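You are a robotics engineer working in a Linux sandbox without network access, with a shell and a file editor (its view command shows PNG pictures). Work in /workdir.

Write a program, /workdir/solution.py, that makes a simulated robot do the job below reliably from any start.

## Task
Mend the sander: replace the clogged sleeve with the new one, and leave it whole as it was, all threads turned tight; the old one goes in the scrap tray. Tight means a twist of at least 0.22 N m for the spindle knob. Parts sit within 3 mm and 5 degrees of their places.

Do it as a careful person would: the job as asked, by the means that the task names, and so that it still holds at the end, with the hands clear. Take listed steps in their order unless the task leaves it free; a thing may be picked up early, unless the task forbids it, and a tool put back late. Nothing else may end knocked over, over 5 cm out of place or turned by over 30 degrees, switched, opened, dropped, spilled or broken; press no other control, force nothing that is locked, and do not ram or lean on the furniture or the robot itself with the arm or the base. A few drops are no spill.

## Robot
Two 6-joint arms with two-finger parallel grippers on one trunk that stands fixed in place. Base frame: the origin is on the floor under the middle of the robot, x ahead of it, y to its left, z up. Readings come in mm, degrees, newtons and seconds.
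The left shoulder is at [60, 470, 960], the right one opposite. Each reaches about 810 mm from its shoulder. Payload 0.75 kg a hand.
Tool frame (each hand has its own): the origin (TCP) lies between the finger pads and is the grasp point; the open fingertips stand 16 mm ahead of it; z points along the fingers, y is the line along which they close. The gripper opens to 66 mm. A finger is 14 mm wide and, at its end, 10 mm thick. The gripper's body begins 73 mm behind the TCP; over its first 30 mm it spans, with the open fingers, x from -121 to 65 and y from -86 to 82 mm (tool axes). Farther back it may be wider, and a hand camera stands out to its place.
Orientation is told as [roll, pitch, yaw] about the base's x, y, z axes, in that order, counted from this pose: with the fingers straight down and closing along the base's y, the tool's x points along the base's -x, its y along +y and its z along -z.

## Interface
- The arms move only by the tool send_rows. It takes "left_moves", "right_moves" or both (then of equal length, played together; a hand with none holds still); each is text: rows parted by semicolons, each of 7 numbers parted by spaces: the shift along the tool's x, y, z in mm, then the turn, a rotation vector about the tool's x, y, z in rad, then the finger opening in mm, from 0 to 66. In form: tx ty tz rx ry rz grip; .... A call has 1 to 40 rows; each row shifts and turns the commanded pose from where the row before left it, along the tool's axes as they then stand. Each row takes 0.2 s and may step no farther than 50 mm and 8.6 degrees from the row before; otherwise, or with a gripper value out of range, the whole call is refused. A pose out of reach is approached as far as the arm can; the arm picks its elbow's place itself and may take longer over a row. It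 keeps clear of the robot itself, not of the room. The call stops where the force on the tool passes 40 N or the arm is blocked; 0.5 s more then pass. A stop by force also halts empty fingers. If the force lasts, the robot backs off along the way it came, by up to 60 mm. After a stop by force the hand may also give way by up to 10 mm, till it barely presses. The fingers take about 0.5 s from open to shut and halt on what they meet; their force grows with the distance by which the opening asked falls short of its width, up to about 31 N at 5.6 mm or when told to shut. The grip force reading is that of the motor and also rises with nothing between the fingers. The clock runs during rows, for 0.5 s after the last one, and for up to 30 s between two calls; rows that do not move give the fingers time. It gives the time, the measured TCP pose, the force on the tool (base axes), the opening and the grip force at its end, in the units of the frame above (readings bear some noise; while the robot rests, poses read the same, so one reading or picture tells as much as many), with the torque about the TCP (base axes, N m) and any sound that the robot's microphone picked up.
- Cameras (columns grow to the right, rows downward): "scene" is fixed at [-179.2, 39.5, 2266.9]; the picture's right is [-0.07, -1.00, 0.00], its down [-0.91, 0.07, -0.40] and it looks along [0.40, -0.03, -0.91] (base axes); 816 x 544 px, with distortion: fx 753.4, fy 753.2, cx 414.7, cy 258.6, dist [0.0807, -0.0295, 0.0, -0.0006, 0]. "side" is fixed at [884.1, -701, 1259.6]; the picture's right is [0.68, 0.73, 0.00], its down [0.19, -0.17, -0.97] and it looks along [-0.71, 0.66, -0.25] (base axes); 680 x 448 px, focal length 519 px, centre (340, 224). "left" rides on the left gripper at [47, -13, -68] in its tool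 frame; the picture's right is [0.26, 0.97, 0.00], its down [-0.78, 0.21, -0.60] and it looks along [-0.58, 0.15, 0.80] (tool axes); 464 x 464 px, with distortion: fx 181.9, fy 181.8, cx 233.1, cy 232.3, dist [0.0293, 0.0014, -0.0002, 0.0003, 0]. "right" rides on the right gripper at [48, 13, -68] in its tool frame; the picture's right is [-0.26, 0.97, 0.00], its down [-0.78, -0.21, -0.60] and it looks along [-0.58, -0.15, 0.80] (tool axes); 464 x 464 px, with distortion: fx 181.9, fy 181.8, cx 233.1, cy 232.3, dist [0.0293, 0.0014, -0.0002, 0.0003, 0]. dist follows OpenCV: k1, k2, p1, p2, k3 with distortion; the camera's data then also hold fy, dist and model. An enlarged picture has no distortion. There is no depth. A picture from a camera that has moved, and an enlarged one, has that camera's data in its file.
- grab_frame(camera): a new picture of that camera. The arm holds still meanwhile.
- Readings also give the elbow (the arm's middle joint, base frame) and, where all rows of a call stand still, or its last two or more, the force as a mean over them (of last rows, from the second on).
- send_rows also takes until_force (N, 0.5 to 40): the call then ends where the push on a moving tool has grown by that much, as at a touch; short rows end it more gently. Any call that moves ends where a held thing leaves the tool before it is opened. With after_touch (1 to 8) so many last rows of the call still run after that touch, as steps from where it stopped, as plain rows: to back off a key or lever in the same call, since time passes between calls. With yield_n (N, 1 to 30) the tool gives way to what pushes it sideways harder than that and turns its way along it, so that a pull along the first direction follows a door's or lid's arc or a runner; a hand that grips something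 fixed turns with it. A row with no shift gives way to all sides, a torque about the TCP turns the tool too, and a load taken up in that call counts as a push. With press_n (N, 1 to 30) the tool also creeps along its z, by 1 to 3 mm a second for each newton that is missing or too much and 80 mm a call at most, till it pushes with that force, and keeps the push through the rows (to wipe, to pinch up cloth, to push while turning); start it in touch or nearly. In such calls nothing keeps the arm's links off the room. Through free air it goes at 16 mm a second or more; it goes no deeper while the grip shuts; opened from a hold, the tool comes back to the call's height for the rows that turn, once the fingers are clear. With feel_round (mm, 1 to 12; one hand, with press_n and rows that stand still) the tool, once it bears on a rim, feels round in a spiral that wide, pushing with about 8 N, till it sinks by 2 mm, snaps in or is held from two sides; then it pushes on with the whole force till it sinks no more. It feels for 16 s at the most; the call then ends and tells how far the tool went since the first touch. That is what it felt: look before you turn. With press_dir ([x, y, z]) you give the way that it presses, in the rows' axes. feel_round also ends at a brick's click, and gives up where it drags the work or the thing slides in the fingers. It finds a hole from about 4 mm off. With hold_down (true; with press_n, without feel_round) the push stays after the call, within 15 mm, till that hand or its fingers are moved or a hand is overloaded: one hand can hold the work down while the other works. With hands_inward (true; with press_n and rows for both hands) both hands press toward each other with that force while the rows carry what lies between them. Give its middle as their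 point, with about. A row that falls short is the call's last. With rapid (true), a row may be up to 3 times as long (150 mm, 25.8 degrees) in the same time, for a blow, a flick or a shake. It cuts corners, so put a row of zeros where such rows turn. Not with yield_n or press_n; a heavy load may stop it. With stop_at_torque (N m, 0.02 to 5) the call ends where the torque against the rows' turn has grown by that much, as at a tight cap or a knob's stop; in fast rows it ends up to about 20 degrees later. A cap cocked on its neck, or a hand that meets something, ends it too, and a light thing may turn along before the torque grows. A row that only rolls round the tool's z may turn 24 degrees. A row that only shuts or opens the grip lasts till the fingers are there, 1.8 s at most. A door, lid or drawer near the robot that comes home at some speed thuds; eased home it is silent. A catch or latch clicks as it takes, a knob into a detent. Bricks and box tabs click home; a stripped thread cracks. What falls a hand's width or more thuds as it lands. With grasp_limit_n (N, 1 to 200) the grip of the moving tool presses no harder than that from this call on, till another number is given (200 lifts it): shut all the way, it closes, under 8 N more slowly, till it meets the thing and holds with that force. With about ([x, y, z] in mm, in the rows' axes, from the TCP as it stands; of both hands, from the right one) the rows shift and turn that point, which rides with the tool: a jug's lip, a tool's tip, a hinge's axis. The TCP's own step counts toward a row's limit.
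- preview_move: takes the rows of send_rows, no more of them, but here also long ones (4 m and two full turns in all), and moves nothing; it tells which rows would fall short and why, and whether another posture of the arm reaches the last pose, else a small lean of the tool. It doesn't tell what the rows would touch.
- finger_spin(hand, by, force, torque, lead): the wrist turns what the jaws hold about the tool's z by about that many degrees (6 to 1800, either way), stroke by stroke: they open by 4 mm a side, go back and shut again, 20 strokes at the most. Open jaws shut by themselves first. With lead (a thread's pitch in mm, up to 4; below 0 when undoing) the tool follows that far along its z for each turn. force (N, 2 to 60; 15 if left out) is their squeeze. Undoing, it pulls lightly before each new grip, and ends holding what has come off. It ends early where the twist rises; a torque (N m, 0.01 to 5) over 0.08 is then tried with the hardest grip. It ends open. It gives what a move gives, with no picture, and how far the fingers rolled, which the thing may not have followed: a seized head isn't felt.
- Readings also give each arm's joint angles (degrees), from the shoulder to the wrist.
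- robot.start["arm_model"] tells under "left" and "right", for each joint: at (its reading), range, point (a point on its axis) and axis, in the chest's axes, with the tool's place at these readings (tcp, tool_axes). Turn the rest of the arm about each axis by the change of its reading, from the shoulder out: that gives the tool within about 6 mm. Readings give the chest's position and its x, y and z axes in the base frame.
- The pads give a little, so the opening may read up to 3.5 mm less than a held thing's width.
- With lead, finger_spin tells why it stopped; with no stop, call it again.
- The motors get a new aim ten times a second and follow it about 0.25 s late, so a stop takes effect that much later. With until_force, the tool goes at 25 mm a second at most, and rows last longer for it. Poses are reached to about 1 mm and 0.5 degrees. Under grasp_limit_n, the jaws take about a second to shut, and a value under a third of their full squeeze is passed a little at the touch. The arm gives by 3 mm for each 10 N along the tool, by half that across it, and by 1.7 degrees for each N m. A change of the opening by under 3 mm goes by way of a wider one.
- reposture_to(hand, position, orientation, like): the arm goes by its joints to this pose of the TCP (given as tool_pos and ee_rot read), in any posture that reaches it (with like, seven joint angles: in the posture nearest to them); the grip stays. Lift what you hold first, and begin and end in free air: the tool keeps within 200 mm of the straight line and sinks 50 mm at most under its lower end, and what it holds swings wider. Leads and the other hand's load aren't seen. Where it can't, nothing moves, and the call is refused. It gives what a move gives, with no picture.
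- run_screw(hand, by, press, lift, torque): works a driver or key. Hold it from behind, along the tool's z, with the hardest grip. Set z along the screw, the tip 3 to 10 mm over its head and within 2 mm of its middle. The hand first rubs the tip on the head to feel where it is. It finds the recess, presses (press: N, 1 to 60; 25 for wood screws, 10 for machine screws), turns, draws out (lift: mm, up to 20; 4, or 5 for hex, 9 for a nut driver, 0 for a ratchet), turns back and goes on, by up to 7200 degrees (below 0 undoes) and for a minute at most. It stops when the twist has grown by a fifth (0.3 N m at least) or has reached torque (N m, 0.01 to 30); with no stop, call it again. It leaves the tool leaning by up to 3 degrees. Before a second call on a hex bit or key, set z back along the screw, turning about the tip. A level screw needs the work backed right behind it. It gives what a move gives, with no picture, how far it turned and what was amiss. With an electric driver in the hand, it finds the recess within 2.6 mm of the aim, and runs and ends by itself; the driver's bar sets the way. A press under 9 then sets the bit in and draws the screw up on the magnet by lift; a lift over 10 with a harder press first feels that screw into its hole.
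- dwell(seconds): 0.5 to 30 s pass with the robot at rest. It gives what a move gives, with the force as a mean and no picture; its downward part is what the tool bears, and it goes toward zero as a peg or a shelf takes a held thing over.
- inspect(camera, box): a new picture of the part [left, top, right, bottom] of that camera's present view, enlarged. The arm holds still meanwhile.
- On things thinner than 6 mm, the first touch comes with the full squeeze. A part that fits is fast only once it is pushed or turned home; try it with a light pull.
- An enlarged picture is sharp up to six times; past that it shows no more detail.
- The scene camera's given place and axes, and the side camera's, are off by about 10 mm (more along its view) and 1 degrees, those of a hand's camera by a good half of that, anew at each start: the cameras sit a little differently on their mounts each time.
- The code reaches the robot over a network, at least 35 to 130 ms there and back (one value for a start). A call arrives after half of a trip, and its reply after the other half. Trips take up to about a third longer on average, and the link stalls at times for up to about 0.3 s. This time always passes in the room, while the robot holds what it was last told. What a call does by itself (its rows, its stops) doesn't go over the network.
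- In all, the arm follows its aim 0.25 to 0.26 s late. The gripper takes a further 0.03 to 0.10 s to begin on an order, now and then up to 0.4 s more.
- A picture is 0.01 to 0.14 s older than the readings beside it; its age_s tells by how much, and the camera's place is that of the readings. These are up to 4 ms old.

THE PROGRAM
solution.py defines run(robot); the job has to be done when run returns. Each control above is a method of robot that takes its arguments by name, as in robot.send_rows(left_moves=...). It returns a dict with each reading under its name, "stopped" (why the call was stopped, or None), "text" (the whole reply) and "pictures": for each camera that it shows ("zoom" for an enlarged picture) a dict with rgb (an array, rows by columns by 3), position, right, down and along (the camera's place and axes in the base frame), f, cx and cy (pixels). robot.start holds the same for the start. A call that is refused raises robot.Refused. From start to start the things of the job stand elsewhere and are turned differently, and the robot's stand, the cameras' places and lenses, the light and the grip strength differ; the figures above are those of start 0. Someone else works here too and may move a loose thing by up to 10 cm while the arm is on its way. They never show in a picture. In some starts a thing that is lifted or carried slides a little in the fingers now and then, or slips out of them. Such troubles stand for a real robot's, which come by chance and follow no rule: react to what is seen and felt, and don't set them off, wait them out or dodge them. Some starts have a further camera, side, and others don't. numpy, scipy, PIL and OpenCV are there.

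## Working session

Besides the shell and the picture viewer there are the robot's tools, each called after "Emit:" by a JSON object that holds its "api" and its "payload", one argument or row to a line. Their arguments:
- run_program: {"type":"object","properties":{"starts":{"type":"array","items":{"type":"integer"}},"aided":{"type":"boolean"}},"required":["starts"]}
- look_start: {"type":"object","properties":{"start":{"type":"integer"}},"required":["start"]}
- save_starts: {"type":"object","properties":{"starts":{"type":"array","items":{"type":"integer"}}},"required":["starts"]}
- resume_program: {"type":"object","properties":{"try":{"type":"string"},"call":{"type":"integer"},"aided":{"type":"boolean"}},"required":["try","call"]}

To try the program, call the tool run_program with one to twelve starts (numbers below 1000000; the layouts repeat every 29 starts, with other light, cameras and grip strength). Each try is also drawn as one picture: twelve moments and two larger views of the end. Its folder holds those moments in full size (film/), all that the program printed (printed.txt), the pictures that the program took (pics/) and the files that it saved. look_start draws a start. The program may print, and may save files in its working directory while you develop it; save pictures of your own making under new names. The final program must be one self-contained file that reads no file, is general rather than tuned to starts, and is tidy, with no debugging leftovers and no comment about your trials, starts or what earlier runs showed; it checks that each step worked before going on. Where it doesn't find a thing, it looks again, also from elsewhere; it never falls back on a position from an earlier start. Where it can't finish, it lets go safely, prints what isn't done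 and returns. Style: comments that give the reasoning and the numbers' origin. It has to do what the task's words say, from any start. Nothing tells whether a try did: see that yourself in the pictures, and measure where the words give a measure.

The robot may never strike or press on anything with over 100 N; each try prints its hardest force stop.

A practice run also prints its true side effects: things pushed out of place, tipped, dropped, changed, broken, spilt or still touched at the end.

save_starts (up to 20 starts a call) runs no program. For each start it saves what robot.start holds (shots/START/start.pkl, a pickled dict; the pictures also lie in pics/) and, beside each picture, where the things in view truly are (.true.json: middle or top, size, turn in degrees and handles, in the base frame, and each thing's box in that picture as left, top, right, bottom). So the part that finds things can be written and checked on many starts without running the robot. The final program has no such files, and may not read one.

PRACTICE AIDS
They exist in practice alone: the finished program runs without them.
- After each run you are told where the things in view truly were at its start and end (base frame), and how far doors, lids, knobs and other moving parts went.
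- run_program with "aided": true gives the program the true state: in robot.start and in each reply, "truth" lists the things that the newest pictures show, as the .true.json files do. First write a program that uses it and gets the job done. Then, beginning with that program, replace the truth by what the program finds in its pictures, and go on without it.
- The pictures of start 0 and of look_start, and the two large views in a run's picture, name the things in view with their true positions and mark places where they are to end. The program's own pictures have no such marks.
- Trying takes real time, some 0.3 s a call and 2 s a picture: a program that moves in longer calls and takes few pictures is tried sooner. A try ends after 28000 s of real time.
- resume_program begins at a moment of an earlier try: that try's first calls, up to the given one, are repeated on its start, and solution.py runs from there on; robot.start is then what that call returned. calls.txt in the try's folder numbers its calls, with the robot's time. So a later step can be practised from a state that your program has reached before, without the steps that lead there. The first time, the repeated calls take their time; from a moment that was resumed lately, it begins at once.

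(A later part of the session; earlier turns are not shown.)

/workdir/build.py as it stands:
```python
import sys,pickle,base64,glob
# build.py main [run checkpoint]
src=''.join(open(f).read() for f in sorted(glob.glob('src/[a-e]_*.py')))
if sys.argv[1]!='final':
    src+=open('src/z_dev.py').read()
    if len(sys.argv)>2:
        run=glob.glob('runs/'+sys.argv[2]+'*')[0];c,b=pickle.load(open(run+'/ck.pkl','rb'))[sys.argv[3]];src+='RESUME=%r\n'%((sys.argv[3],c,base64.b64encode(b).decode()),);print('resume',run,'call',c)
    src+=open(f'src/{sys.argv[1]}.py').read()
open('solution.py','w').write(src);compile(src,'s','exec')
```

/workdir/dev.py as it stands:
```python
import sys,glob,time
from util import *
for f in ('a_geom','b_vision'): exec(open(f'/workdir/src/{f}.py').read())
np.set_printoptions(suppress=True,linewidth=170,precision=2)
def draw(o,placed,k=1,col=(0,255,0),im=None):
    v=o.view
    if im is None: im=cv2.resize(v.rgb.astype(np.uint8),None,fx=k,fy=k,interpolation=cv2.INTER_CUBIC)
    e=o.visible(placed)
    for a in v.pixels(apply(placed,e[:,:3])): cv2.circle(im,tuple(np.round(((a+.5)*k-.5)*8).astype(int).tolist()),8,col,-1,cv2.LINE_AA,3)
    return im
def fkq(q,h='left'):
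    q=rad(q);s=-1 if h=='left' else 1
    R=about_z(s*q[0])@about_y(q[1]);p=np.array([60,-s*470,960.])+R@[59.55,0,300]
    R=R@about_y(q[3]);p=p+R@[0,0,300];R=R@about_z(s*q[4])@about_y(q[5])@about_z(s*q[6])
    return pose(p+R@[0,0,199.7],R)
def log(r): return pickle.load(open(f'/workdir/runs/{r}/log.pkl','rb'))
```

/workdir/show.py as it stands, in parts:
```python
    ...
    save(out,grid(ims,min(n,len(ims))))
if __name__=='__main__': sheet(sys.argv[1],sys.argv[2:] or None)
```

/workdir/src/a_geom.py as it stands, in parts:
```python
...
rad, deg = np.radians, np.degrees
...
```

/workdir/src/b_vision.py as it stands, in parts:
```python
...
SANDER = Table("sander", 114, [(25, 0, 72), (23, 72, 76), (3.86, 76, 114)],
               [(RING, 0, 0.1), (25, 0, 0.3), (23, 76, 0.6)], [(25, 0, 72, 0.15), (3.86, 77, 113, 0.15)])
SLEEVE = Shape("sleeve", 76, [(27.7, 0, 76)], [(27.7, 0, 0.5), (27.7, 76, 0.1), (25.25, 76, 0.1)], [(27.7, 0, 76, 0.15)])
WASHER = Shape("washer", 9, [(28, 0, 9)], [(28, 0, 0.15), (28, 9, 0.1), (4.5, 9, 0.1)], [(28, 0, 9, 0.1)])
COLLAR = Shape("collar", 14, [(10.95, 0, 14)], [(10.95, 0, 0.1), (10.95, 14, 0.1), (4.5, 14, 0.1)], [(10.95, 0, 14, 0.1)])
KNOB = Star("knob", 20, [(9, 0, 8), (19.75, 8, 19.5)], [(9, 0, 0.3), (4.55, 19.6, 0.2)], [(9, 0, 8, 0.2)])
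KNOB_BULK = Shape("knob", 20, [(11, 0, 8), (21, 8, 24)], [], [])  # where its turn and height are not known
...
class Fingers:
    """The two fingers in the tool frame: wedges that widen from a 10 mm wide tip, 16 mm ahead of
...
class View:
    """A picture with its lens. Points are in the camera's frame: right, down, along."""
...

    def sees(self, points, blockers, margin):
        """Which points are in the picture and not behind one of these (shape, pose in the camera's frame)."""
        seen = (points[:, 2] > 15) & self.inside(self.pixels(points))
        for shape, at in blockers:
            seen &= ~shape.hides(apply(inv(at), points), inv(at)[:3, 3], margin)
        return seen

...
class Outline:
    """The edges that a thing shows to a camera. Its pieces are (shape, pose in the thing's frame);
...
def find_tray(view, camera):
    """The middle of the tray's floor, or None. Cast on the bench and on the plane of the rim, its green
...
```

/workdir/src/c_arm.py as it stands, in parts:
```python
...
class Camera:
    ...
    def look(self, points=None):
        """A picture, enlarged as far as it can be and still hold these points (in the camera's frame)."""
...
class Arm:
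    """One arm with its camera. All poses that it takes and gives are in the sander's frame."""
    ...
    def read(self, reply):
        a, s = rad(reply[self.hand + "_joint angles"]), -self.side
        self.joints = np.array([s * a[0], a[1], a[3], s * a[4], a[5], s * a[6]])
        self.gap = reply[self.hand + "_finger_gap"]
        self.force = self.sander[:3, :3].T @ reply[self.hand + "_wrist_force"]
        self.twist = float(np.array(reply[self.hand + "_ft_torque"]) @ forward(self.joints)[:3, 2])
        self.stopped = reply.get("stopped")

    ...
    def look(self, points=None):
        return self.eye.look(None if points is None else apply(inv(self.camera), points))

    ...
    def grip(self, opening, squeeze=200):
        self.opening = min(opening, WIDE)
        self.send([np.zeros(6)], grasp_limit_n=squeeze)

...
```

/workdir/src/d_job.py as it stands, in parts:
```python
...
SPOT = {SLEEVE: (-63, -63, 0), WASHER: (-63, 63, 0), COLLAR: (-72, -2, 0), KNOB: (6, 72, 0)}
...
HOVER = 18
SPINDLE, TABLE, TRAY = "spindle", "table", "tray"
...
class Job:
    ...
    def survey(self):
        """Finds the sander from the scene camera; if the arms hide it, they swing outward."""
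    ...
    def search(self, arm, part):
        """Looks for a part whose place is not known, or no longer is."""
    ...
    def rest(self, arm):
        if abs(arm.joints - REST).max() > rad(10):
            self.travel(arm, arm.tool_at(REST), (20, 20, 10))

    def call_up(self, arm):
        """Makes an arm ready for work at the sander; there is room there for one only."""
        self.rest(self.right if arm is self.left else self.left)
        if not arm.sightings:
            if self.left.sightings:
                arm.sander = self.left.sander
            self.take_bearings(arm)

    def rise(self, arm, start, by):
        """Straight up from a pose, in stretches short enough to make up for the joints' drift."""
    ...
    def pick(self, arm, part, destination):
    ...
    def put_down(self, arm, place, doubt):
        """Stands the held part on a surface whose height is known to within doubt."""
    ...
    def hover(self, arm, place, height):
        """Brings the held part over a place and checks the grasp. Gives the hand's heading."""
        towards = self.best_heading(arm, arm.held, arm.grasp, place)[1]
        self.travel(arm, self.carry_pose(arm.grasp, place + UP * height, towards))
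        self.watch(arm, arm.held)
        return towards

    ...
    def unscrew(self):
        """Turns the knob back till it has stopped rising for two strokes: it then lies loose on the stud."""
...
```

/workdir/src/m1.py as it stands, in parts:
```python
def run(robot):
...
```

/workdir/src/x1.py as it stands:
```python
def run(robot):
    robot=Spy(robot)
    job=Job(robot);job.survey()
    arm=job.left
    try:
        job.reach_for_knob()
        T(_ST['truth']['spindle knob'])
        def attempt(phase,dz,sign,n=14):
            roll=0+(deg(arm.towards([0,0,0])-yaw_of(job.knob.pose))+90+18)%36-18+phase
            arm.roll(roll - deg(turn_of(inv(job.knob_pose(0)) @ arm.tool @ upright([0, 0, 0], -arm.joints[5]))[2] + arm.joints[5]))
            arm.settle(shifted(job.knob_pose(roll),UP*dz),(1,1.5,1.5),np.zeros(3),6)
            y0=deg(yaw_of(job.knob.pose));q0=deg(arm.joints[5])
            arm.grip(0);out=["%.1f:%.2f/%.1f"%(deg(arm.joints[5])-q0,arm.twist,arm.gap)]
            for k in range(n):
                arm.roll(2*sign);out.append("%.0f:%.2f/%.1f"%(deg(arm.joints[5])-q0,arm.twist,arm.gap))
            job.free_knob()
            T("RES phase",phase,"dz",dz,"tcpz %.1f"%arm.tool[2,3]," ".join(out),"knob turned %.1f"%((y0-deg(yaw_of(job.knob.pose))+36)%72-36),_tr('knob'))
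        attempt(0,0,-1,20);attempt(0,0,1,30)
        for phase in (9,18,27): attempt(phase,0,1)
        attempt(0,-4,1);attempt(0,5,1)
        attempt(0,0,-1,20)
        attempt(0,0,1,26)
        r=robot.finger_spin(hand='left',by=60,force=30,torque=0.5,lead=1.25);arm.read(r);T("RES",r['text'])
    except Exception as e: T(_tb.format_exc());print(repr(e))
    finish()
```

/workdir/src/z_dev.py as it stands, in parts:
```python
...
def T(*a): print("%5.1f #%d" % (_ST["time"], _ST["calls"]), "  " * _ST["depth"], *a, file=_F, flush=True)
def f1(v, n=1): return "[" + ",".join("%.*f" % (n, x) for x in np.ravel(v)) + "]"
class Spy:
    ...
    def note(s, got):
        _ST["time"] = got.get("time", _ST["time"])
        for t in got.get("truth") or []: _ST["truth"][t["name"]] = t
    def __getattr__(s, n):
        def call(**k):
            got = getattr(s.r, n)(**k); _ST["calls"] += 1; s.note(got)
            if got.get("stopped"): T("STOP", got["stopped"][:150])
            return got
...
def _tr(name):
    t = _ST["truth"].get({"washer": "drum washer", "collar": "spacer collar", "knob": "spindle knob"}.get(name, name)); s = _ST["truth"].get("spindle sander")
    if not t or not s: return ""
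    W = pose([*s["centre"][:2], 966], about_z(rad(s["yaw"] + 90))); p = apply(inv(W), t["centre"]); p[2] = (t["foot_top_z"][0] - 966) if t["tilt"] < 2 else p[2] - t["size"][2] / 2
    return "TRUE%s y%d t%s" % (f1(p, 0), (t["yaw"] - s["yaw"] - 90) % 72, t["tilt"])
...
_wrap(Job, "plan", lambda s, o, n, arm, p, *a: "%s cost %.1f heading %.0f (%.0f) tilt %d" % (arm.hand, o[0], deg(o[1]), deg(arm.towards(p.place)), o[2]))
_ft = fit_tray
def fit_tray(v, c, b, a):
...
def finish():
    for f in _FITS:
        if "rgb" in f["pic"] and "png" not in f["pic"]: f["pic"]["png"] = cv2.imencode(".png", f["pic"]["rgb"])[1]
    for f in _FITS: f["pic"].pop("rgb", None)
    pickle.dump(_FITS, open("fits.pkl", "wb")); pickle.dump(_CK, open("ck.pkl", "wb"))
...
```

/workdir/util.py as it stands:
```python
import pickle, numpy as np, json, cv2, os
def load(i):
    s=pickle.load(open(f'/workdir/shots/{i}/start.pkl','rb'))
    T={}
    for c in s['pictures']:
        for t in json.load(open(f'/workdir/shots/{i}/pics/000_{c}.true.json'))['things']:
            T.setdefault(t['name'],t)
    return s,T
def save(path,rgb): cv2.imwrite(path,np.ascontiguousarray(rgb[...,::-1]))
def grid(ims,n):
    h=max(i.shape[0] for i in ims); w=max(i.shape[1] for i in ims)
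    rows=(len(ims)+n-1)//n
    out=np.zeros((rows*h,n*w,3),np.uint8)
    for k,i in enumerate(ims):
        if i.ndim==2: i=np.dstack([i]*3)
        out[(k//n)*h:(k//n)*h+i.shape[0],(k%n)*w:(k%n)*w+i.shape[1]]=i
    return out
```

```bash
cd /workdir && cat > fv.py <<'E'
# fv.py run:call ... : draw fits
from dev import *
SH={s.name:s for s in (SANDER,SLEEVE,WASHER,COLLAR,KNOB)}
def shp(n): return SH.get(n) or (Fingers(n) if not isinstance(n,str) else globals()[n.upper()])
def fits(run):
    r=sorted(glob.glob('/workdir/runs/'+run+'*'))[0]
    return pickle.load(open(r+'/fits.pkl','rb'))
def outl(f):
    p=dict(f['pic']);p['rgb']=cv2.imdecode(p['png'],1)
    pcs=[(KNOB_BULK if n=='knob' and k else shp(n),a) for k,(n,a) in enumerate(f['pieces'])]
    return Outline(View(p),pcs,[(shp(n),a) for n,a in f['blockers']])
if __name__=='__main__':
    ims=[]
    for a in sys.argv[1:]:
        r,c=a.split(':');f=[f for f in fits(r) if f['call']==int(c)][-1];o=outl(f);k=480/o.view.size[0]
        im=draw(o,f['out'][0],k);cv2.putText(im,'%s %.2f/%d'%(a,f['out'][1],f['out'][2]),(5,15),0,.5,(255,255,0),1);ims.append(im)
    save('v/f.png',grid(ims,3))
E
python fv.py 022_start2:8 022_start2:10 022_start9:11 022_start13:262 022_start13:265 022_start8:241
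```

```text
(no output)
```

View /workdir/v/f.png

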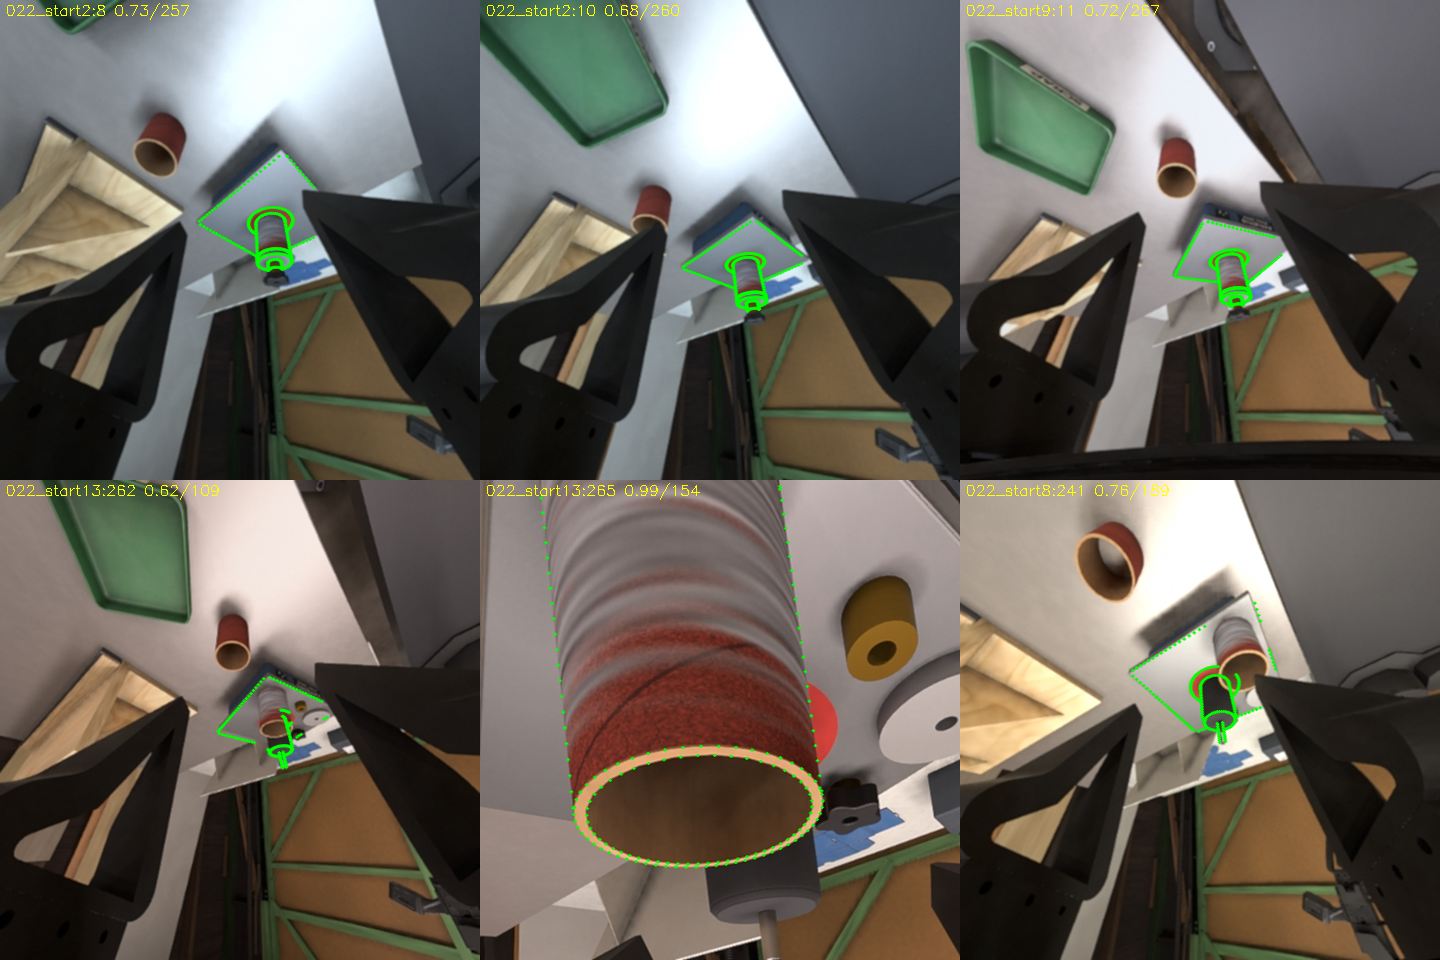

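```bash
cd /workdir && python - <<'E'
s=open('src/z_dev.py').read()
s=s.replace('''            got = getattr(s.r, n)(**k); _ST["calls"] += 1; s.note(got)''','''            if n == "send_rows" and _ST.get("drop") is not None:
                key = [x for x in k if x.endswith("_moves")][0]; R = [r.split() for r in k[key].split(";")]
                if float(R[0][6]) == 0 and any(float(x) for r in R for x in r[:6]):
                    if _ST["drop"] < len(R):
                        gap = _ST["gap"][key[:-6]]
                        for r in R[_ST["drop"]:]: r[6] = "%.1f" % min(66, gap + 7)
                        k[key] = ";".join(" ".join(r) for r in R); T("INJECT row", _ST["drop"], "of", len(R)); _ST["drop"] = None; _ST["dropped"] = True
                    else: _ST["drop"] -= len(R)
            got = getattr(s.r, n)(**k); _ST["calls"] += 1; s.note(got)''')
s=s.replace('''        for t in got.get("truth")''','''        if "left_finger_gap" in got: _ST["gap"] = {h: got[h + "_finger_gap"] for h in ("left", "right")}
        for t in got.get("truth")''')
s=s.replace('''_ft = fit_tray''','''_RING = []
_fo = Arm.follow
def _f2(s, path, **k):
    try: return _fo(s, path, **k)
    finally: _RING.append("#%d n%d want%s aim%s q%s F%s" % (_ST["calls"], len(path), f1(deg(path[-1])), f1(deg(s.aim)), f1(deg(s.joints)), f1(s.force, 0))); del _RING[:-9]
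Arm.follow = _f2
_se = Arm.settle
def _s2(s, *a, **k):
    ok = False
    try: ok = _se(s, *a, **k); return ok
    finally:
        if not ok and "tries" not in k and len(a) < 4: [T("   move", x) for x in _RING]
Arm.settle = _s2
_ft = fit_tray''')
open('src/z_dev.py','w').write(s)
open('src/x2.py','w').write('''def run(robot):
    robot=Spy(robot);job=Job(robot);rng=np.random.default_rng(int(abs(robot.start["pictures"]["scene"]["position"][0])*10))
    try:
        job.survey();job.find_tray();job.search(job.right,job.new);job.call_up(job.right);job.unscrew()
        for part,goal in ((job.knob,TABLE),(job.collar,TABLE),(job.washer,TABLE),(job.old,TABLE),(job.new,TABLE)):
            arm=job.right if part is job.new else job.left
            job.call_up(arm);spot=np.array(SPOT[part.shape],float)
            job.pick(arm,part,spot);_ST["drop"]=int(rng.integers(0,11));_ST["dropped"]=False
            try: job.hover(arm,spot,HOVER)
            except Mishap: pass
            _ST["drop"]=None;at=arm.carried
            if _ST["dropped"] is False: job.put_down(arm,spot,1);continue
            arm.held=None;arm.grip(part.opening);job.rise(arm,arm.tool,100);arm.look();job.rest(arm);job.scene.look()
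            n={"washer":"drum washer","collar":"spacer collar","knob":"spindle knob"}.get(part.name,part.name)
            T("RES",part.name,_tr(part.name),_ST["truth"][n]["foot_top_z"])
            part.pose=None
    except Exception as e: T(_tb.format_exc());print(repr(e))
    finish()
''')
E
python build.py x2
```

```text
(no output)
```

Emit:
{"api": "run_program", "payload": {
  "starts": [9,11,12,14,16,17,18,19,20,21],
  "aided": true
}}

```text
start 9: the program ran to its end; ended at 169 s after 140 calls; force stops 0; side effects: none; picture: runs/023_start9/film.png
truly, at the start (base frame, mm): spindle sander middle [404.0, 136.0, 984.0], turned -67.0 degrees; new sleeve middle [330.0, -68.0, 926.0], turned -38.0 degrees; drum washer middle [404.0, 136.0, 1047.0], turned -67.0 degrees; spacer collar middle [404.0, 136.0, 1059.0], turned -67.0 degrees; spindle knob middle [404.0, 136.0, 1076.0], turned -67.0 degrees; clogged sleeve middle [404.0, 136.0, 1004.0], turned -67.0 degrees; tray top [422.0, -212.0, 892.0], turned -84.0 degrees; scrap tray middle [422.0, -212.0, 903.0], turned -84.0 degrees; hand brush middle [590.0, -650.0, 939.0], turned -85.0 degrees
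truly, at the end (base frame, mm): spindle sander middle [404.0, 136.0, 984.0], turned -67.0 degrees; new sleeve middle [330.0, -68.0, 926.0], turned -38.0 degrees; drum washer middle [403.0, 137.0, 1048.0], turned -67.0 degrees; spacer collar middle [403.0, 137.0, 1059.0], turned -67.0 degrees; spindle knob middle [404.0, 136.0, 1083.0], turned 2.0 degrees; clogged sleeve middle [403.0, 137.0, 1004.0], turned -67.0 degrees; tray top [422.0, -212.0, 892.0], turned -84.0 degrees; scrap tray middle [422.0, -212.0, 903.0], turned -84.0 degrees; hand brush middle [590.0, -650.0, 939.0], turned -85.0 degrees
Mishap('the left arm was stopped (stopped in row 1 (left hand): the held thing left the tool; the commanded pose is now the measured one)')

start 11: the program ran to its end; ended at 321 s after 259 calls; force stops 1, the hardest at 46 N; side effects: none; picture: runs/023_start11/film.png
truly, at the start (base frame, mm): spindle sander middle [406.0, 157.0, 984.0], turned -104.0 degrees; new sleeve middle [454.0, -47.0, 926.0], turned 59.0 degrees; drum washer middle [406.0, 157.0, 1047.0], turned -104.0 degrees; spacer collar middle [406.0, 157.0, 1059.0], turned -104.0 degrees; spindle knob middle [406.0, 157.0, 1076.0], turned -104.0 degrees; clogged sleeve middle [406.0, 157.0, 1004.0], turned -104.0 degrees; tray top [465.0, -218.0, 892.0], turned -89.0 degrees; scrap tray middle [465.0, -218.0, 903.0], turned -89.0 degrees; hand brush middle [590.0, -650.0, 939.0], turned -85.0 degrees
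truly, at the end (base frame, mm): spindle sander middle [406.0, 157.0, 984.0], turned -104.0 degrees; new sleeve middle [513.0, -29.0, 915.0], turned 128.0 degrees; drum washer middle [358.0, 234.0, 970.0], turned -121.0 degrees; spacer collar middle [335.0, 172.0, 973.0], turned -93.0 degrees; spindle knob middle [440.0, 225.0, 976.0], turned -2.0 degrees; clogged sleeve middle [398.0, 144.0, 1071.0], turned -93.0 degrees; tray top [465.0, -218.0, 892.0], turned -89.0 degrees; scrap tray middle [465.0, -218.0, 903.0], turned -89.0 degrees
Refused('row 9 steps farther than a row can; nothing moved')

start 12: the program ran to its end; ended at 165 s after 129 calls; force stops 0; side effects: none; picture: runs/023_start12/film.png
truly, at the start (base frame, mm): spindle sander middle [409.0, 138.0, 984.0], turned -93.0 degrees; new sleeve middle [533.0, -64.0, 926.0], turned 29.0 degrees; drum washer middle [409.0, 138.0, 1047.0], turned -93.0 degrees; spacer collar middle [409.0, 138.0, 1059.0], turned -93.0 degrees; spindle knob middle [409.0, 138.0, 1076.0], turned -93.0 degrees; clogged sleeve middle [409.0, 138.0, 1004.0], turned -93.0 degrees; tray top [325.0, -209.0, 892.0], turned -86.0 degrees; scrap tray middle [325.0, -209.0, 903.0], turned -86.0 degrees; hand brush middle [590.0, -650.0, 939.0], turned -85.0 degrees
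truly, at the end (base frame, mm): spindle sander middle [409.0, 138.0, 984.0], turned -93.0 degrees; new sleeve middle [533.0, -64.0, 926.0], turned 29.0 degrees; drum washer middle [409.0, 138.0, 1048.0], turned -94.0 degrees; spacer collar middle [409.0, 138.0, 1059.0], turned -94.0 degrees; spindle knob middle [409.0, 138.0, 1083.0], turned -28.0 degrees; clogged sleeve middle [409.0, 138.0, 1004.0], turned -93.0 degrees; tray top [325.0, -209.0, 892.0], turned -86.0 degrees; scrap tray middle [325.0, -209.0, 903.0], turned -86.0 degrees; hand brush middle [590.0, -650.0, 939.0], turned -85.0 degrees
Mishap('the left arm was stopped (stopped in row 1 (left hand): the held thing left the tool; the commanded pose is now the measured one)')

start 14: the program ran to its end; ended at 314 s after 255 calls; force stops 1, the hardest at 41 N; side effects: ss worn was dropped, not set down; picture: runs/023_start14/film.png
truly, at the start (base frame, mm): spindle sander middle [405.0, 115.0, 984.0], turned -95.0 degrees; new sleeve middle [342.0, -75.0, 926.0], turned 113.0 degrees; drum washer middle [405.0, 115.0, 1047.0], turned -95.0 degrees; spacer collar middle [405.0, 115.0, 1059.0], turned -95.0 degrees; spindle knob middle [405.0, 115.0, 1076.0], turned -95.0 degrees; clogged sleeve middle [405.0, 115.0, 1004.0], turned -95.0 degrees; tray top [478.0, -184.0, 892.0], turned -94.0 degrees; hand brush middle [590.0, -650.0, 939.0], turned -85.0 degrees; scrap tray middle [478.0, -184.0, 903.0], turned -94.0 degrees
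truly, at the end (base frame, mm): spindle sander middle [405.0, 115.0, 984.0], turned -95.0 degrees; new sleeve middle [357.0, -30.0, 915.0], turned -171.0 degrees; drum washer middle [348.0, 180.0, 970.0], turned -91.0 degrees; spacer collar middle [341.0, 119.0, 973.0], turned -65.0 degrees; spindle knob middle [426.0, 178.0, 976.0], turned -11.0 degrees; clogged sleeve middle [319.0, 78.0, 1004.0], turned -68.0 degrees; tray top [478.0, -184.0, 892.0], turned -94.0 degrees; scrap tray middle [478.0, -184.0, 903.0], turned -94.0 degrees
Mishap('the right arm was stopped (stopped in row 21 (right hand): the force on the tool passed its limit at 41 N (the readings are from after the stop); the commanded pose is now the measured one)')

start 16: the program ran to its end; ended at 339 s after 273 calls; force stops 1, the hardest at 51 N; side effects: none; picture: runs/023_start16/film.png
truly, at the start (base frame, mm): spindle sander middle [407.0, 136.0, 984.0], turned -110.0 degrees; new sleeve middle [329.0, -71.0, 926.0], turned -33.0 degrees; drum washer middle [407.0, 136.0, 1047.0], turned -110.0 degrees; spacer collar middle [407.0, 136.0, 1059.0], turned -110.0 degrees; spindle knob middle [407.0, 136.0, 1076.0], turned -110.0 degrees; clogged sleeve middle [407.0, 136.0, 1004.0], turned -110.0 degrees; tray top [430.0, -217.0, 892.0], turned -67.0 degrees; scrap tray middle [430.0, -217.0, 903.0], turned -67.0 degrees; hand brush middle [590.0, -650.0, 939.0], turned -85.0 degrees
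truly, at the end (base frame, mm): spindle sander middle [404.0, 135.0, 984.0], turned -112.0 degrees; new sleeve middle [325.0, -68.0, 926.0], turned -33.0 degrees; drum washer middle [377.0, 209.0, 970.0], turned -136.0 degrees; spacer collar middle [335.0, 162.0, 973.0], turned -106.0 degrees; spindle knob middle [438.0, 197.0, 976.0], turned -77.0 degrees; clogged sleeve middle [385.0, 130.0, 1070.0], turned -81.0 degrees; tray top [430.0, -217.0, 892.0], turned -67.0 degrees; scrap tray middle [430.0, -217.0, 903.0], turned -67.0 degrees
Refused('row 1 steps farther than a row can; nothing moved')

start 17: the program ran to its end; ended at 315 s after 274 calls; force stops 1, the hardest at 43 N; side effects: ss worn was dropped, not set down; picture: runs/023_start17/film.png
truly, at the start (base frame, mm): spindle sander middle [408.0, 123.0, 984.0], turned -92.0 degrees; new sleeve middle [303.0, -135.0, 926.0], turned -83.0 degrees; drum washer middle [408.0, 123.0, 1047.0], turned -92.0 degrees; spacer collar middle [408.0, 123.0, 1059.0], turned -92.0 degrees; spindle knob middle [408.0, 123.0, 1076.0], turned -92.0 degrees; clogged sleeve middle [408.0, 123.0, 1004.0], turned -92.0 degrees; tray top [455.0, -84.0, 892.0], turned 175.0 degrees; hand brush middle [540.0, -700.0, 939.0], turned -85.0 degrees
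truly, at the end (base frame, mm): spindle sander middle [407.0, 123.0, 984.0], turned -92.0 degrees; new sleeve middle [277.0, -212.0, 915.0], turned 130.0 degrees; drum washer middle [346.0, 190.0, 970.0], turned -90.0 degrees; spacer collar middle [342.0, 186.0, 982.0], turned -90.0 degrees; spindle knob middle [419.0, 191.0, 976.0], turned -30.0 degrees; clogged sleeve middle [338.0, 81.0, 1004.0], turned -145.0 degrees; tray top [455.0, -84.0, 892.0], turned 175.0 degrees; scrap tray middle [455.0, -84.0, 903.0], turned 175.0 degrees
Refused('row 4 steps farther than a row can; nothing moved')

start 18: the program ran to its end; ended at 304 s after 266 calls; force stops 0; side effects: ss worn was dropped, not set down; picture: runs/023_start18/film.png
truly, at the start (base frame, mm): spindle sander middle [333.0, 85.0, 984.0], turned -93.0 degrees; new sleeve middle [404.0, -88.0, 926.0], turned 110.0 degrees; drum washer middle [333.0, 85.0, 1047.0], turned -93.0 degrees; spacer collar middle [333.0, 85.0, 1059.0], turned -93.0 degrees; spindle knob middle [333.0, 85.0, 1076.0], turned -93.0 degrees; clogged sleeve middle [333.0, 85.0, 1004.0], turned -93.0 degrees; tray top [446.0, -243.0, 892.0], turned -96.0 degrees; scrap tray middle [446.0, -243.0, 903.0], turned -96.0 degrees; hand brush middle [540.0, -700.0, 939.0], turned -85.0 degrees
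truly, at the end (base frame, mm): spindle sander middle [333.0, 85.0, 984.0], turned -93.0 degrees; new sleeve middle [262.0, 17.0, 1004.0], turned 135.0 degrees; drum washer middle [276.0, 151.0, 970.0], turned -95.0 degrees; spacer collar middle [261.0, 88.0, 973.0], turned -61.0 degrees; spindle knob middle [317.0, 222.0, 898.0], turned -104.0 degrees; clogged sleeve middle [333.0, 85.0, 1004.0], turned -99.0 degrees; tray top [446.0, -243.0, 892.0], turned -96.0 degrees; scrap tray middle [446.0, -243.0, 903.0], turned -96.0 degrees; hand brush middle [540.0, -700.0, 939.0], turned -85.0 degrees

start 19: the program ran to its end; ended at 305 s after 266 calls; force stops 0; side effects: none; picture: runs/023_start19/film.png
truly, at the start (base frame, mm): spindle sander middle [381.0, 137.0, 984.0], turned -112.0 degrees; new sleeve middle [435.0, -68.0, 926.0], turned -14.0 degrees; drum washer middle [381.0, 137.0, 1047.0], turned -112.0 degrees; spacer collar middle [381.0, 137.0, 1059.0], turned -112.0 degrees; spindle knob middle [381.0, 137.0, 1076.0], turned -112.0 degrees; clogged sleeve middle [381.0, 137.0, 1004.0], turned -112.0 degrees; tray top [444.0, -229.0, 892.0], turned -96.0 degrees; scrap tray middle [444.0, -229.0, 903.0], turned -96.0 degrees; hand brush middle [590.0, -650.0, 939.0], turned -85.0 degrees
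truly, at the end (base frame, mm): spindle sander middle [381.0, 137.0, 984.0], turned -112.0 degrees; new sleeve middle [301.0, 75.0, 1004.0], turned 51.0 degrees; drum washer middle [347.0, 216.0, 970.0], turned -108.0 degrees; spacer collar middle [48.0, -206.0, 53.0], turned -104.0 degrees; spindle knob middle [454.0, 256.0, 898.0], turned 57.0 degrees; clogged sleeve middle [381.0, 137.0, 1004.0], turned -114.0 degrees; tray top [444.0, -229.0, 892.0], turned -96.0 degrees; scrap tray middle [444.0, -229.0, 903.0], turned -96.0 degrees
Mishap('the right arm cannot lift')

start 20: the program ran to its end; ended at 254 s after 218 calls; force stops 0; side effects: none; picture: runs/023_start20/film.png
truly, at the start (base frame, mm): spindle sander middle [364.0, 81.0, 984.0], turned -76.0 degrees; new sleeve middle [472.0, -130.0, 926.0], turned 38.0 degrees; drum washer middle [364.0, 81.0, 1047.0], turned -76.0 degrees; spacer collar middle [364.0, 81.0, 1059.0], turned -76.0 degrees; spindle knob middle [364.0, 81.0, 1076.0], turned -76.0 degrees; clogged sleeve middle [364.0, 81.0, 1004.0], turned -76.0 degrees; tray top [449.0, -270.0, 892.0], turned -83.0 degrees; scrap tray middle [449.0, -270.0, 903.0], turned -83.0 degrees; hand brush middle [540.0, -700.0, 939.0], turned -85.0 degrees
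truly, at the end (base frame, mm): spindle sander middle [364.0, 81.0, 984.0], turned -76.0 degrees; new sleeve middle [472.0, -130.0, 926.0], turned 38.0 degrees; drum washer middle [287.0, 129.0, 970.0], turned -80.0 degrees; spacer collar middle [210.0, 38.0, 898.0], turned 115.0 degrees; spindle knob middle [354.0, 152.0, 976.0], turned -32.0 degrees; clogged sleeve middle [358.0, 62.0, 1069.0], turned -62.0 degrees; tray top [449.0, -270.0, 892.0], turned -83.0 degrees; scrap tray middle [449.0, -270.0, 903.0], turned -83.0 degrees; hand brush middle [540.0, -700.0, 939.0], turned -85.0 degrees
Refused('row 2 steps farther than a row can; nothing moved')

start 21: the program ran to its end; ended at 304 s after 253 calls; force stops 1, the hardest at 40 N; side effects: none; picture: runs/023_start21/film.png
truly, at the start (base frame, mm): spindle sander middle [405.0, 175.0, 984.0], turned -68.0 degrees; new sleeve middle [330.0, -15.0, 926.0], turned -17.0 degrees; drum washer middle [405.0, 175.0, 1047.0], turned -68.0 degrees; spacer collar middle [405.0, 175.0, 1059.0], turned -68.0 degrees; spindle knob middle [405.0, 175.0, 1076.0], turned -68.0 degrees; clogged sleeve middle [405.0, 175.0, 1004.0], turned -68.0 degrees; tray top [492.0, -155.0, 892.0], turned -72.0 degrees; hand brush middle [590.0, -600.0, 939.0], turned -85.0 degrees
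truly, at the end (base frame, mm): spindle sander middle [405.0, 175.0, 984.0], turned -68.0 degrees; new sleeve middle [332.0, -16.0, 926.0], turned -18.0 degrees; drum washer middle [324.0, 209.0, 970.0], turned -74.0 degrees; spacer collar middle [352.0, 136.0, 973.0], turned -45.0 degrees; spindle knob middle [398.0, 242.0, 976.0], turned 14.0 degrees; clogged sleeve middle [406.0, 175.0, 1004.0], turned -63.0 degrees; tray top [492.0, -155.0, 892.0], turned -72.0 degrees; scrap tray middle [492.0, -155.0, 903.0], turned -72.0 degrees
Mishap('the right arm was stopped (stopped in row 16 (right hand): the force on the tool passed its limit at 40 N (the readings are from after the stop); the commanded pose is now the measured one)')
```

```bash
cd /workdir && for d in runs/023_*; do echo "== $d"; grep "RES \|INJECT\|STOP" $d/trace.txt | sed 's/^ *[0-9.]* #[0-9]* *//' | cut -c1-75 | tr '\n' '|'; echo; done; grep -v "sight True" runs/023_start20/trace.txt | grep "^ *[0-9.]* #" | tail -n 14 | cut -c1-200
```

```text
== runs/023_start11
INJECT row 4 of 8|RES knob TRUE[17,74,0] y12 t180 [966.0, 986.0]|INJECT row 1 of 5|RES washer TRUE[-65,63,0] y37 t0 [966.0, 975.0]|INJECT row 1 of 4|STOP stopped in row 5 (left hand): the force on the tool passed its limit a|RES clogged sleeve TRUE[-5,-15,67] y65 t22 [1022.0, 1119.0]|INJECT row 2 of 8|
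== runs/023_start12
INJECT row 1 of 9|RES knob TRUE[0,0,107] y48 t0 [1073.0, 1093.0]|STOP stopped in row 1 (left hand): the held thing left the tool; the comman|STOP stopped in row 1 (left hand): the held thing left the tool; the comman|
== runs/023_start14
INJECT row 2 of 4|RES knob TRUE[15,65,0] y66 t180 [966.0, 986.0]|INJECT row 4 of 5|RES collar TRUE[-64,-9,0] y4 t0 [966.0, 980.0]|INJECT row 2 of 5|RES washer TRUE[-62,60,0] y58 t0 [966.0, 975.0]|INJECT row 0 of 5|RES clogged sleeve TRUE[-65,-62,0] y53 t0 [966.0, 1042.0]|INJECT row 4 of 6|STOP stopped in row 21 (right hand): the force on the tool passed its limit|
== runs/023_start16
INJECT row 1 of 5|RES knob TRUE[8,70,0] y17 t0 [966.0, 986.0]|INJECT row 5 of 6|RES washer TRUE[-53,58,0] y30 t0 [966.0, 975.0]|INJECT row 2 of 4|STOP stopped in row 2 (left hand): the force on the tool passed its limit a|RES clogged sleeve TRUE[-16,-12,66] y13 t28 [1022.0, 1118.0]|INJECT row 1 of 3|
== runs/023_start17
INJECT row 0 of 5|RES knob TRUE[10,68,0] y44 t0 [966.0, 986.0]|INJECT row 1 of 5|RES collar TRUE[0,0,86] y50 t0 [1052.0, 1066.0]|INJECT row 3 of 5|RES washer TRUE[-63,65,0] y56 t0 [966.0, 975.0]|INJECT row 3 of 4|STOP stopped in row 1 (left hand): the force on the tool passed its limit a|RES clogged sleeve TRUE[-74,-65,0] y34 t0 [966.0, 1042.0]|INJECT row 0 of 9|
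== runs/023_start18
INJECT row 2 of 3|RES knob TRUE[-23,136,-78] y43 t180 [888.0, 908.0]|INJECT row 2 of 4|RES collar TRUE[-72,-1,0] y14 t0 [966.0, 980.0]|INJECT row 0 of 4|RES clogged sleeve TRUE[0,0,0] y48 t0 [966.0, 1042.0]|INJECT row 6 of 8|RES new sleeve TRUE[-67,-72,0] y66 t0 [966.0, 1042.0]|
== runs/023_start19
INJECT row 2 of 7|RES knob TRUE[23,138,-78] y7 t0 [888.0, 908.0]|INJECT row 2 of 3|RES collar TRUE[-180,-443,-920] y62 t180 [46.0, 60.0]|INJECT row 2 of 5|RES washer TRUE[-61,61,0] y58 t0 [966.0, 975.0]|INJECT row 2 of 4|RES clogged sleeve TRUE[0,0,0] y52 t0 [966.0, 1042.0]|INJECT row 6 of 9|
== runs/023_start20
INJECT row 2 of 4|RES knob TRUE[7,71,0] y26 t0 [966.0, 986.0]|INJECT row 2 of 5|RES collar TRUE[-160,-4,-75] y29 t90 [884.0, 913.0]|INJECT row 0 of 1|RES washer TRUE[-63,65,0] y50 t0 [966.0, 975.0]|INJECT row 2 of 5|
== runs/023_start21
INJECT row 1 of 3|RES knob TRUE[19,65,0] y64 t180 [966.0, 986.0]|INJECT row 4 of 5|RES collar TRUE[-65,-16,0] y5 t0 [966.0, 980.0]|INJECT row 0 of 4|RES clogged sleeve TRUE[1,-0,0] y59 t0 [966.0, 1042.0]|INJECT row 0 of 3|STOP stopped in row 16 (right hand): the force on the tool passed its limit|
== runs/023_start9
INJECT row 0 of 1|RES knob TRUE[-0,0,107] y53 t0 [1073.0, 1093.0]|STOP stopped in row 1 (left hand): the held thing left the tool; the comman|STOP stopped in row 1 (left hand): the held thing left the tool; the comman|
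240.4 #204    grip tip[1.1,-2.2,45.9] gap 54.0/9 F[1,-1,0] tw-0.01 q[-53,12,83,-1,63,-2]
248.3 #211    rise n=7 tip[0.5,-1.6,176.4] gap 54.0/8 F[-1,4,-3] tw0.02 q[-53,16,51,-1,90,-2]
248.3 #213    check_grasp True 0.90/155 d[0.9,0.2,-0.3][0.1,-0.5,-0.0] clogged sleeve [-1.6,0.4,129.7] y0 l1.3 TRUE[-1,0,130] y54 t0
248.3 #213  INJECT row 2 of 5
254.2 #217     move #208 n3 want[-52.6,12.0,71.9,-0.7,73.5,-1.6] aim[-52.8,10.8,70.9,-1.2,73.6,-2.1] q[-52.5,11.7,71.6,-0.9,73.8,-1.1] F[1,0,-2]
254.2 #217     move #209 n3 want[-52.6,12.8,65.8,-0.7,78.9,-1.6] aim[-52.9,11.9,65.1,-1.0,78.7,-2.6] q[-52.9,11.9,65.5,-0.7,79.1,-1.6] F[-2,3,-1]
254.2 #217     move #210 n3 want[-52.6,14.6,57.0,-0.7,85.8,-1.5] aim[-52.6,14.6,56.6,-1.1,85.3,-2.5] q[-52.9,14.5,57.3,-0.5,85.3,-1.9] F[-2,4,-4]
254.2 #217     move #211 n3 want[-52.6,16.3,51.0,-0.7,90.1,-1.5] aim[-52.3,16.4,50.3,-1.3,90.1,-2.1] q[-52.6,16.1,51.2,-0.8,90.1,-1.8] F[-1,4,-3]
254.2 #217     move #214 n5 want[-65.3,39.5,10.9,10.4,111.0,-29.3] aim[-65.0,39.8,10.1,9.9,111.1,-29.6] q[-65.2,35.9,18.6,10.1,107.2,-29.5] F[-1,3,-2]
254.2 #217     move #215 n1 want[-65.3,39.5,10.9,10.4,111.0,-29.3] aim[-65.2,43.4,2.4,10.1,114.9,-29.3] q[-65.4,35.8,20.8,10.1,106.0,-30.3] F[1,-6,3]
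254.2 #217     move #216 n1 want[-65.3,39.5,10.9,10.4,111.0,-29.3] aim[-65.1,47.1,-7.5,10.4,120.0,-28.3] q[-65.4,30.0,29.8,9.5,101.9,-30.8] F[1,-6,2]
254.2 #217     move #217 n1 want[-65.3,39.5,10.9,10.4,111.0,-29.3] aim[-65.0,56.6,-26.4,11.3,129.1,-26.8] q[-65.4,20.2,49.8,9.3,91.5,-33.2] F[1,-2,-0]
254.2 #217     move #217 n2 want[-65.3,39.5,10.9,10.4,111.0,-29.3] aim[-65.0,56.6,-26.4,11.3,129.1,-26.8] q[-65.4,20.2,49.8,9.3,91.5,-33.2] F[1,-2,-0]
254.2 #217  Traceback (most recent call last):
```

```bash
cd /workdir && for r in 14 21 19; do echo == $r; grep -v "sight True" runs/023_start$r/trace.txt | grep "^ *[0-9.]* #" | tail -n 14 | cut -c1-170 | grep -v "n=0" | tail -n 9; done; python - <<'E'
import cv2,numpy as np,glob
cv2.imwrite('v/a.png',np.hstack([cv2.imread(f'runs/023_start{r}/film.png')[600:,20:620] for r in (14,21)]))
E
```

```text
== 14
284.9 #234    check_grasp True 0.87/151 d[-0.1,-1.0,-0.5][0.0,-0.5,-0.0] new sleeve [-48.8,-200.3,-57.0] y71 l0.7 TRUE[-46,-195,-59] y46 t0
286.4 #235  settle True n=1 [1.1,0.4,0.1] tip[-47.9,-195.7,62.4] gap 53.6/8 F[0,0,-2] tw-0.01 q[56,5,93,-3,50,0]
286.4 #235  INJECT row 4 of 6
292.5 #240  settle True n=5 [1.3,3.3,0.4] tip[-60.5,-59.3,62.4] gap 3.6/9 F[-2,-4,-2] tw-0.02 q[63,31,54,-2,65,-1]
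292.5 #240  !!! Mishap the new sleeve has left the fingers
293.7 #241  grip tip[-62.9,-57.8,65.3] gap 65.4/0 F[-2,-4,-1] tw0.01 q[63,31,54,-2,66,-1]
313.6 #255  STOP stopped in row 21 (right hand): the force on the tool passed its limit at 41 N (the readings are from after the stop); the commanded pose is now the m
313.6 #255  !!! Mishap the right arm was stopped (stopped in row 21 (right hand): the force on the tool passed its limit at 41 N (the readings are from after the stop); t
313.6 #255  Traceback (most recent call last):
== 21
276.6 #237    check_grasp True 0.87/144 d[1.8,-0.3,0.5][-0.6,-0.2,0.0] new sleeve [-145.6,-145.9,-56.8] y71 l0.7 TRUE[-140,-149,-59] y32 t1
276.6 #237  INJECT row 0 of 3
278.1 #238  settle True n=1 [2.1,1.6,0.1] tip[-143.6,-142.3,65.6] gap 60.0/0 F[1,1,-1] tw0.00 q[61,10,88,-5,45,6]
282.1 #240  settle True n=2 [2.0,0.1,0.4] tip[-58.8,-61.7,66.9] gap 0.0/20 F[2,2,1] tw-0.01 q[62,38,44,-4,62,4]
282.1 #240  !!! Mishap the new sleeve has left the fingers
283.2 #241  grip tip[-59.7,-62.4,63.2] gap 65.8/0 F[-3,-3,-1] tw-0.02 q[62,38,45,-4,62,4]
303.6 #253  STOP stopped in row 16 (right hand): the force on the tool passed its limit at 40 N (the readings are from after the stop); the commanded pose is now the m
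303.6 #253  !!! Mishap the right arm was stopped (stopped in row 16 (right hand): the force on the tool passed its limit at 40 N (the readings are from after the stop); t
303.6 #253  Traceback (most recent call last):
== 19
282.4 #247    rise n=3 tip[127.2,-175.0,-12.1] gap 53.5/8 F[2,2,-1] tw0.03 q[46,18,89,4,39,-4]
282.4 #248    check_grasp True 0.84/147 d[0.7,-1.4,0.4][0.4,-0.1,-0.0] new sleeve [126.4,-177.9,-59.5] y71 l0.4 TRUE[127,-171,-62] y8 t0
283.9 #249  settle True n=1 [1.1,2.7,0.2] tip[127.4,-173.9,57.2] gap 53.5/9 F[-1,1,-2] tw0.03 q[46,16,79,3,51,-3]
283.9 #249  INJECT row 6 of 9
287.6 #251  settle True n=2 [1.7,3.6,0.5] tip[-63.4,-57.9,69.0] gap 45.5/0 F[1,1,1] tw-0.02 q[67,34,48,3,64,-3]
287.6 #251  !!! Mishap the new sleeve has left the fingers
288.5 #252  grip tip[-63.4,-57.9,68.5] gap 65.8/0 F[0,2,2] tw0.00 q[67,34,49,3,64,-3]
304.6 #266  !!! Mishap the right arm cannot lift
304.6 #266  Traceback (most recent call last):
```

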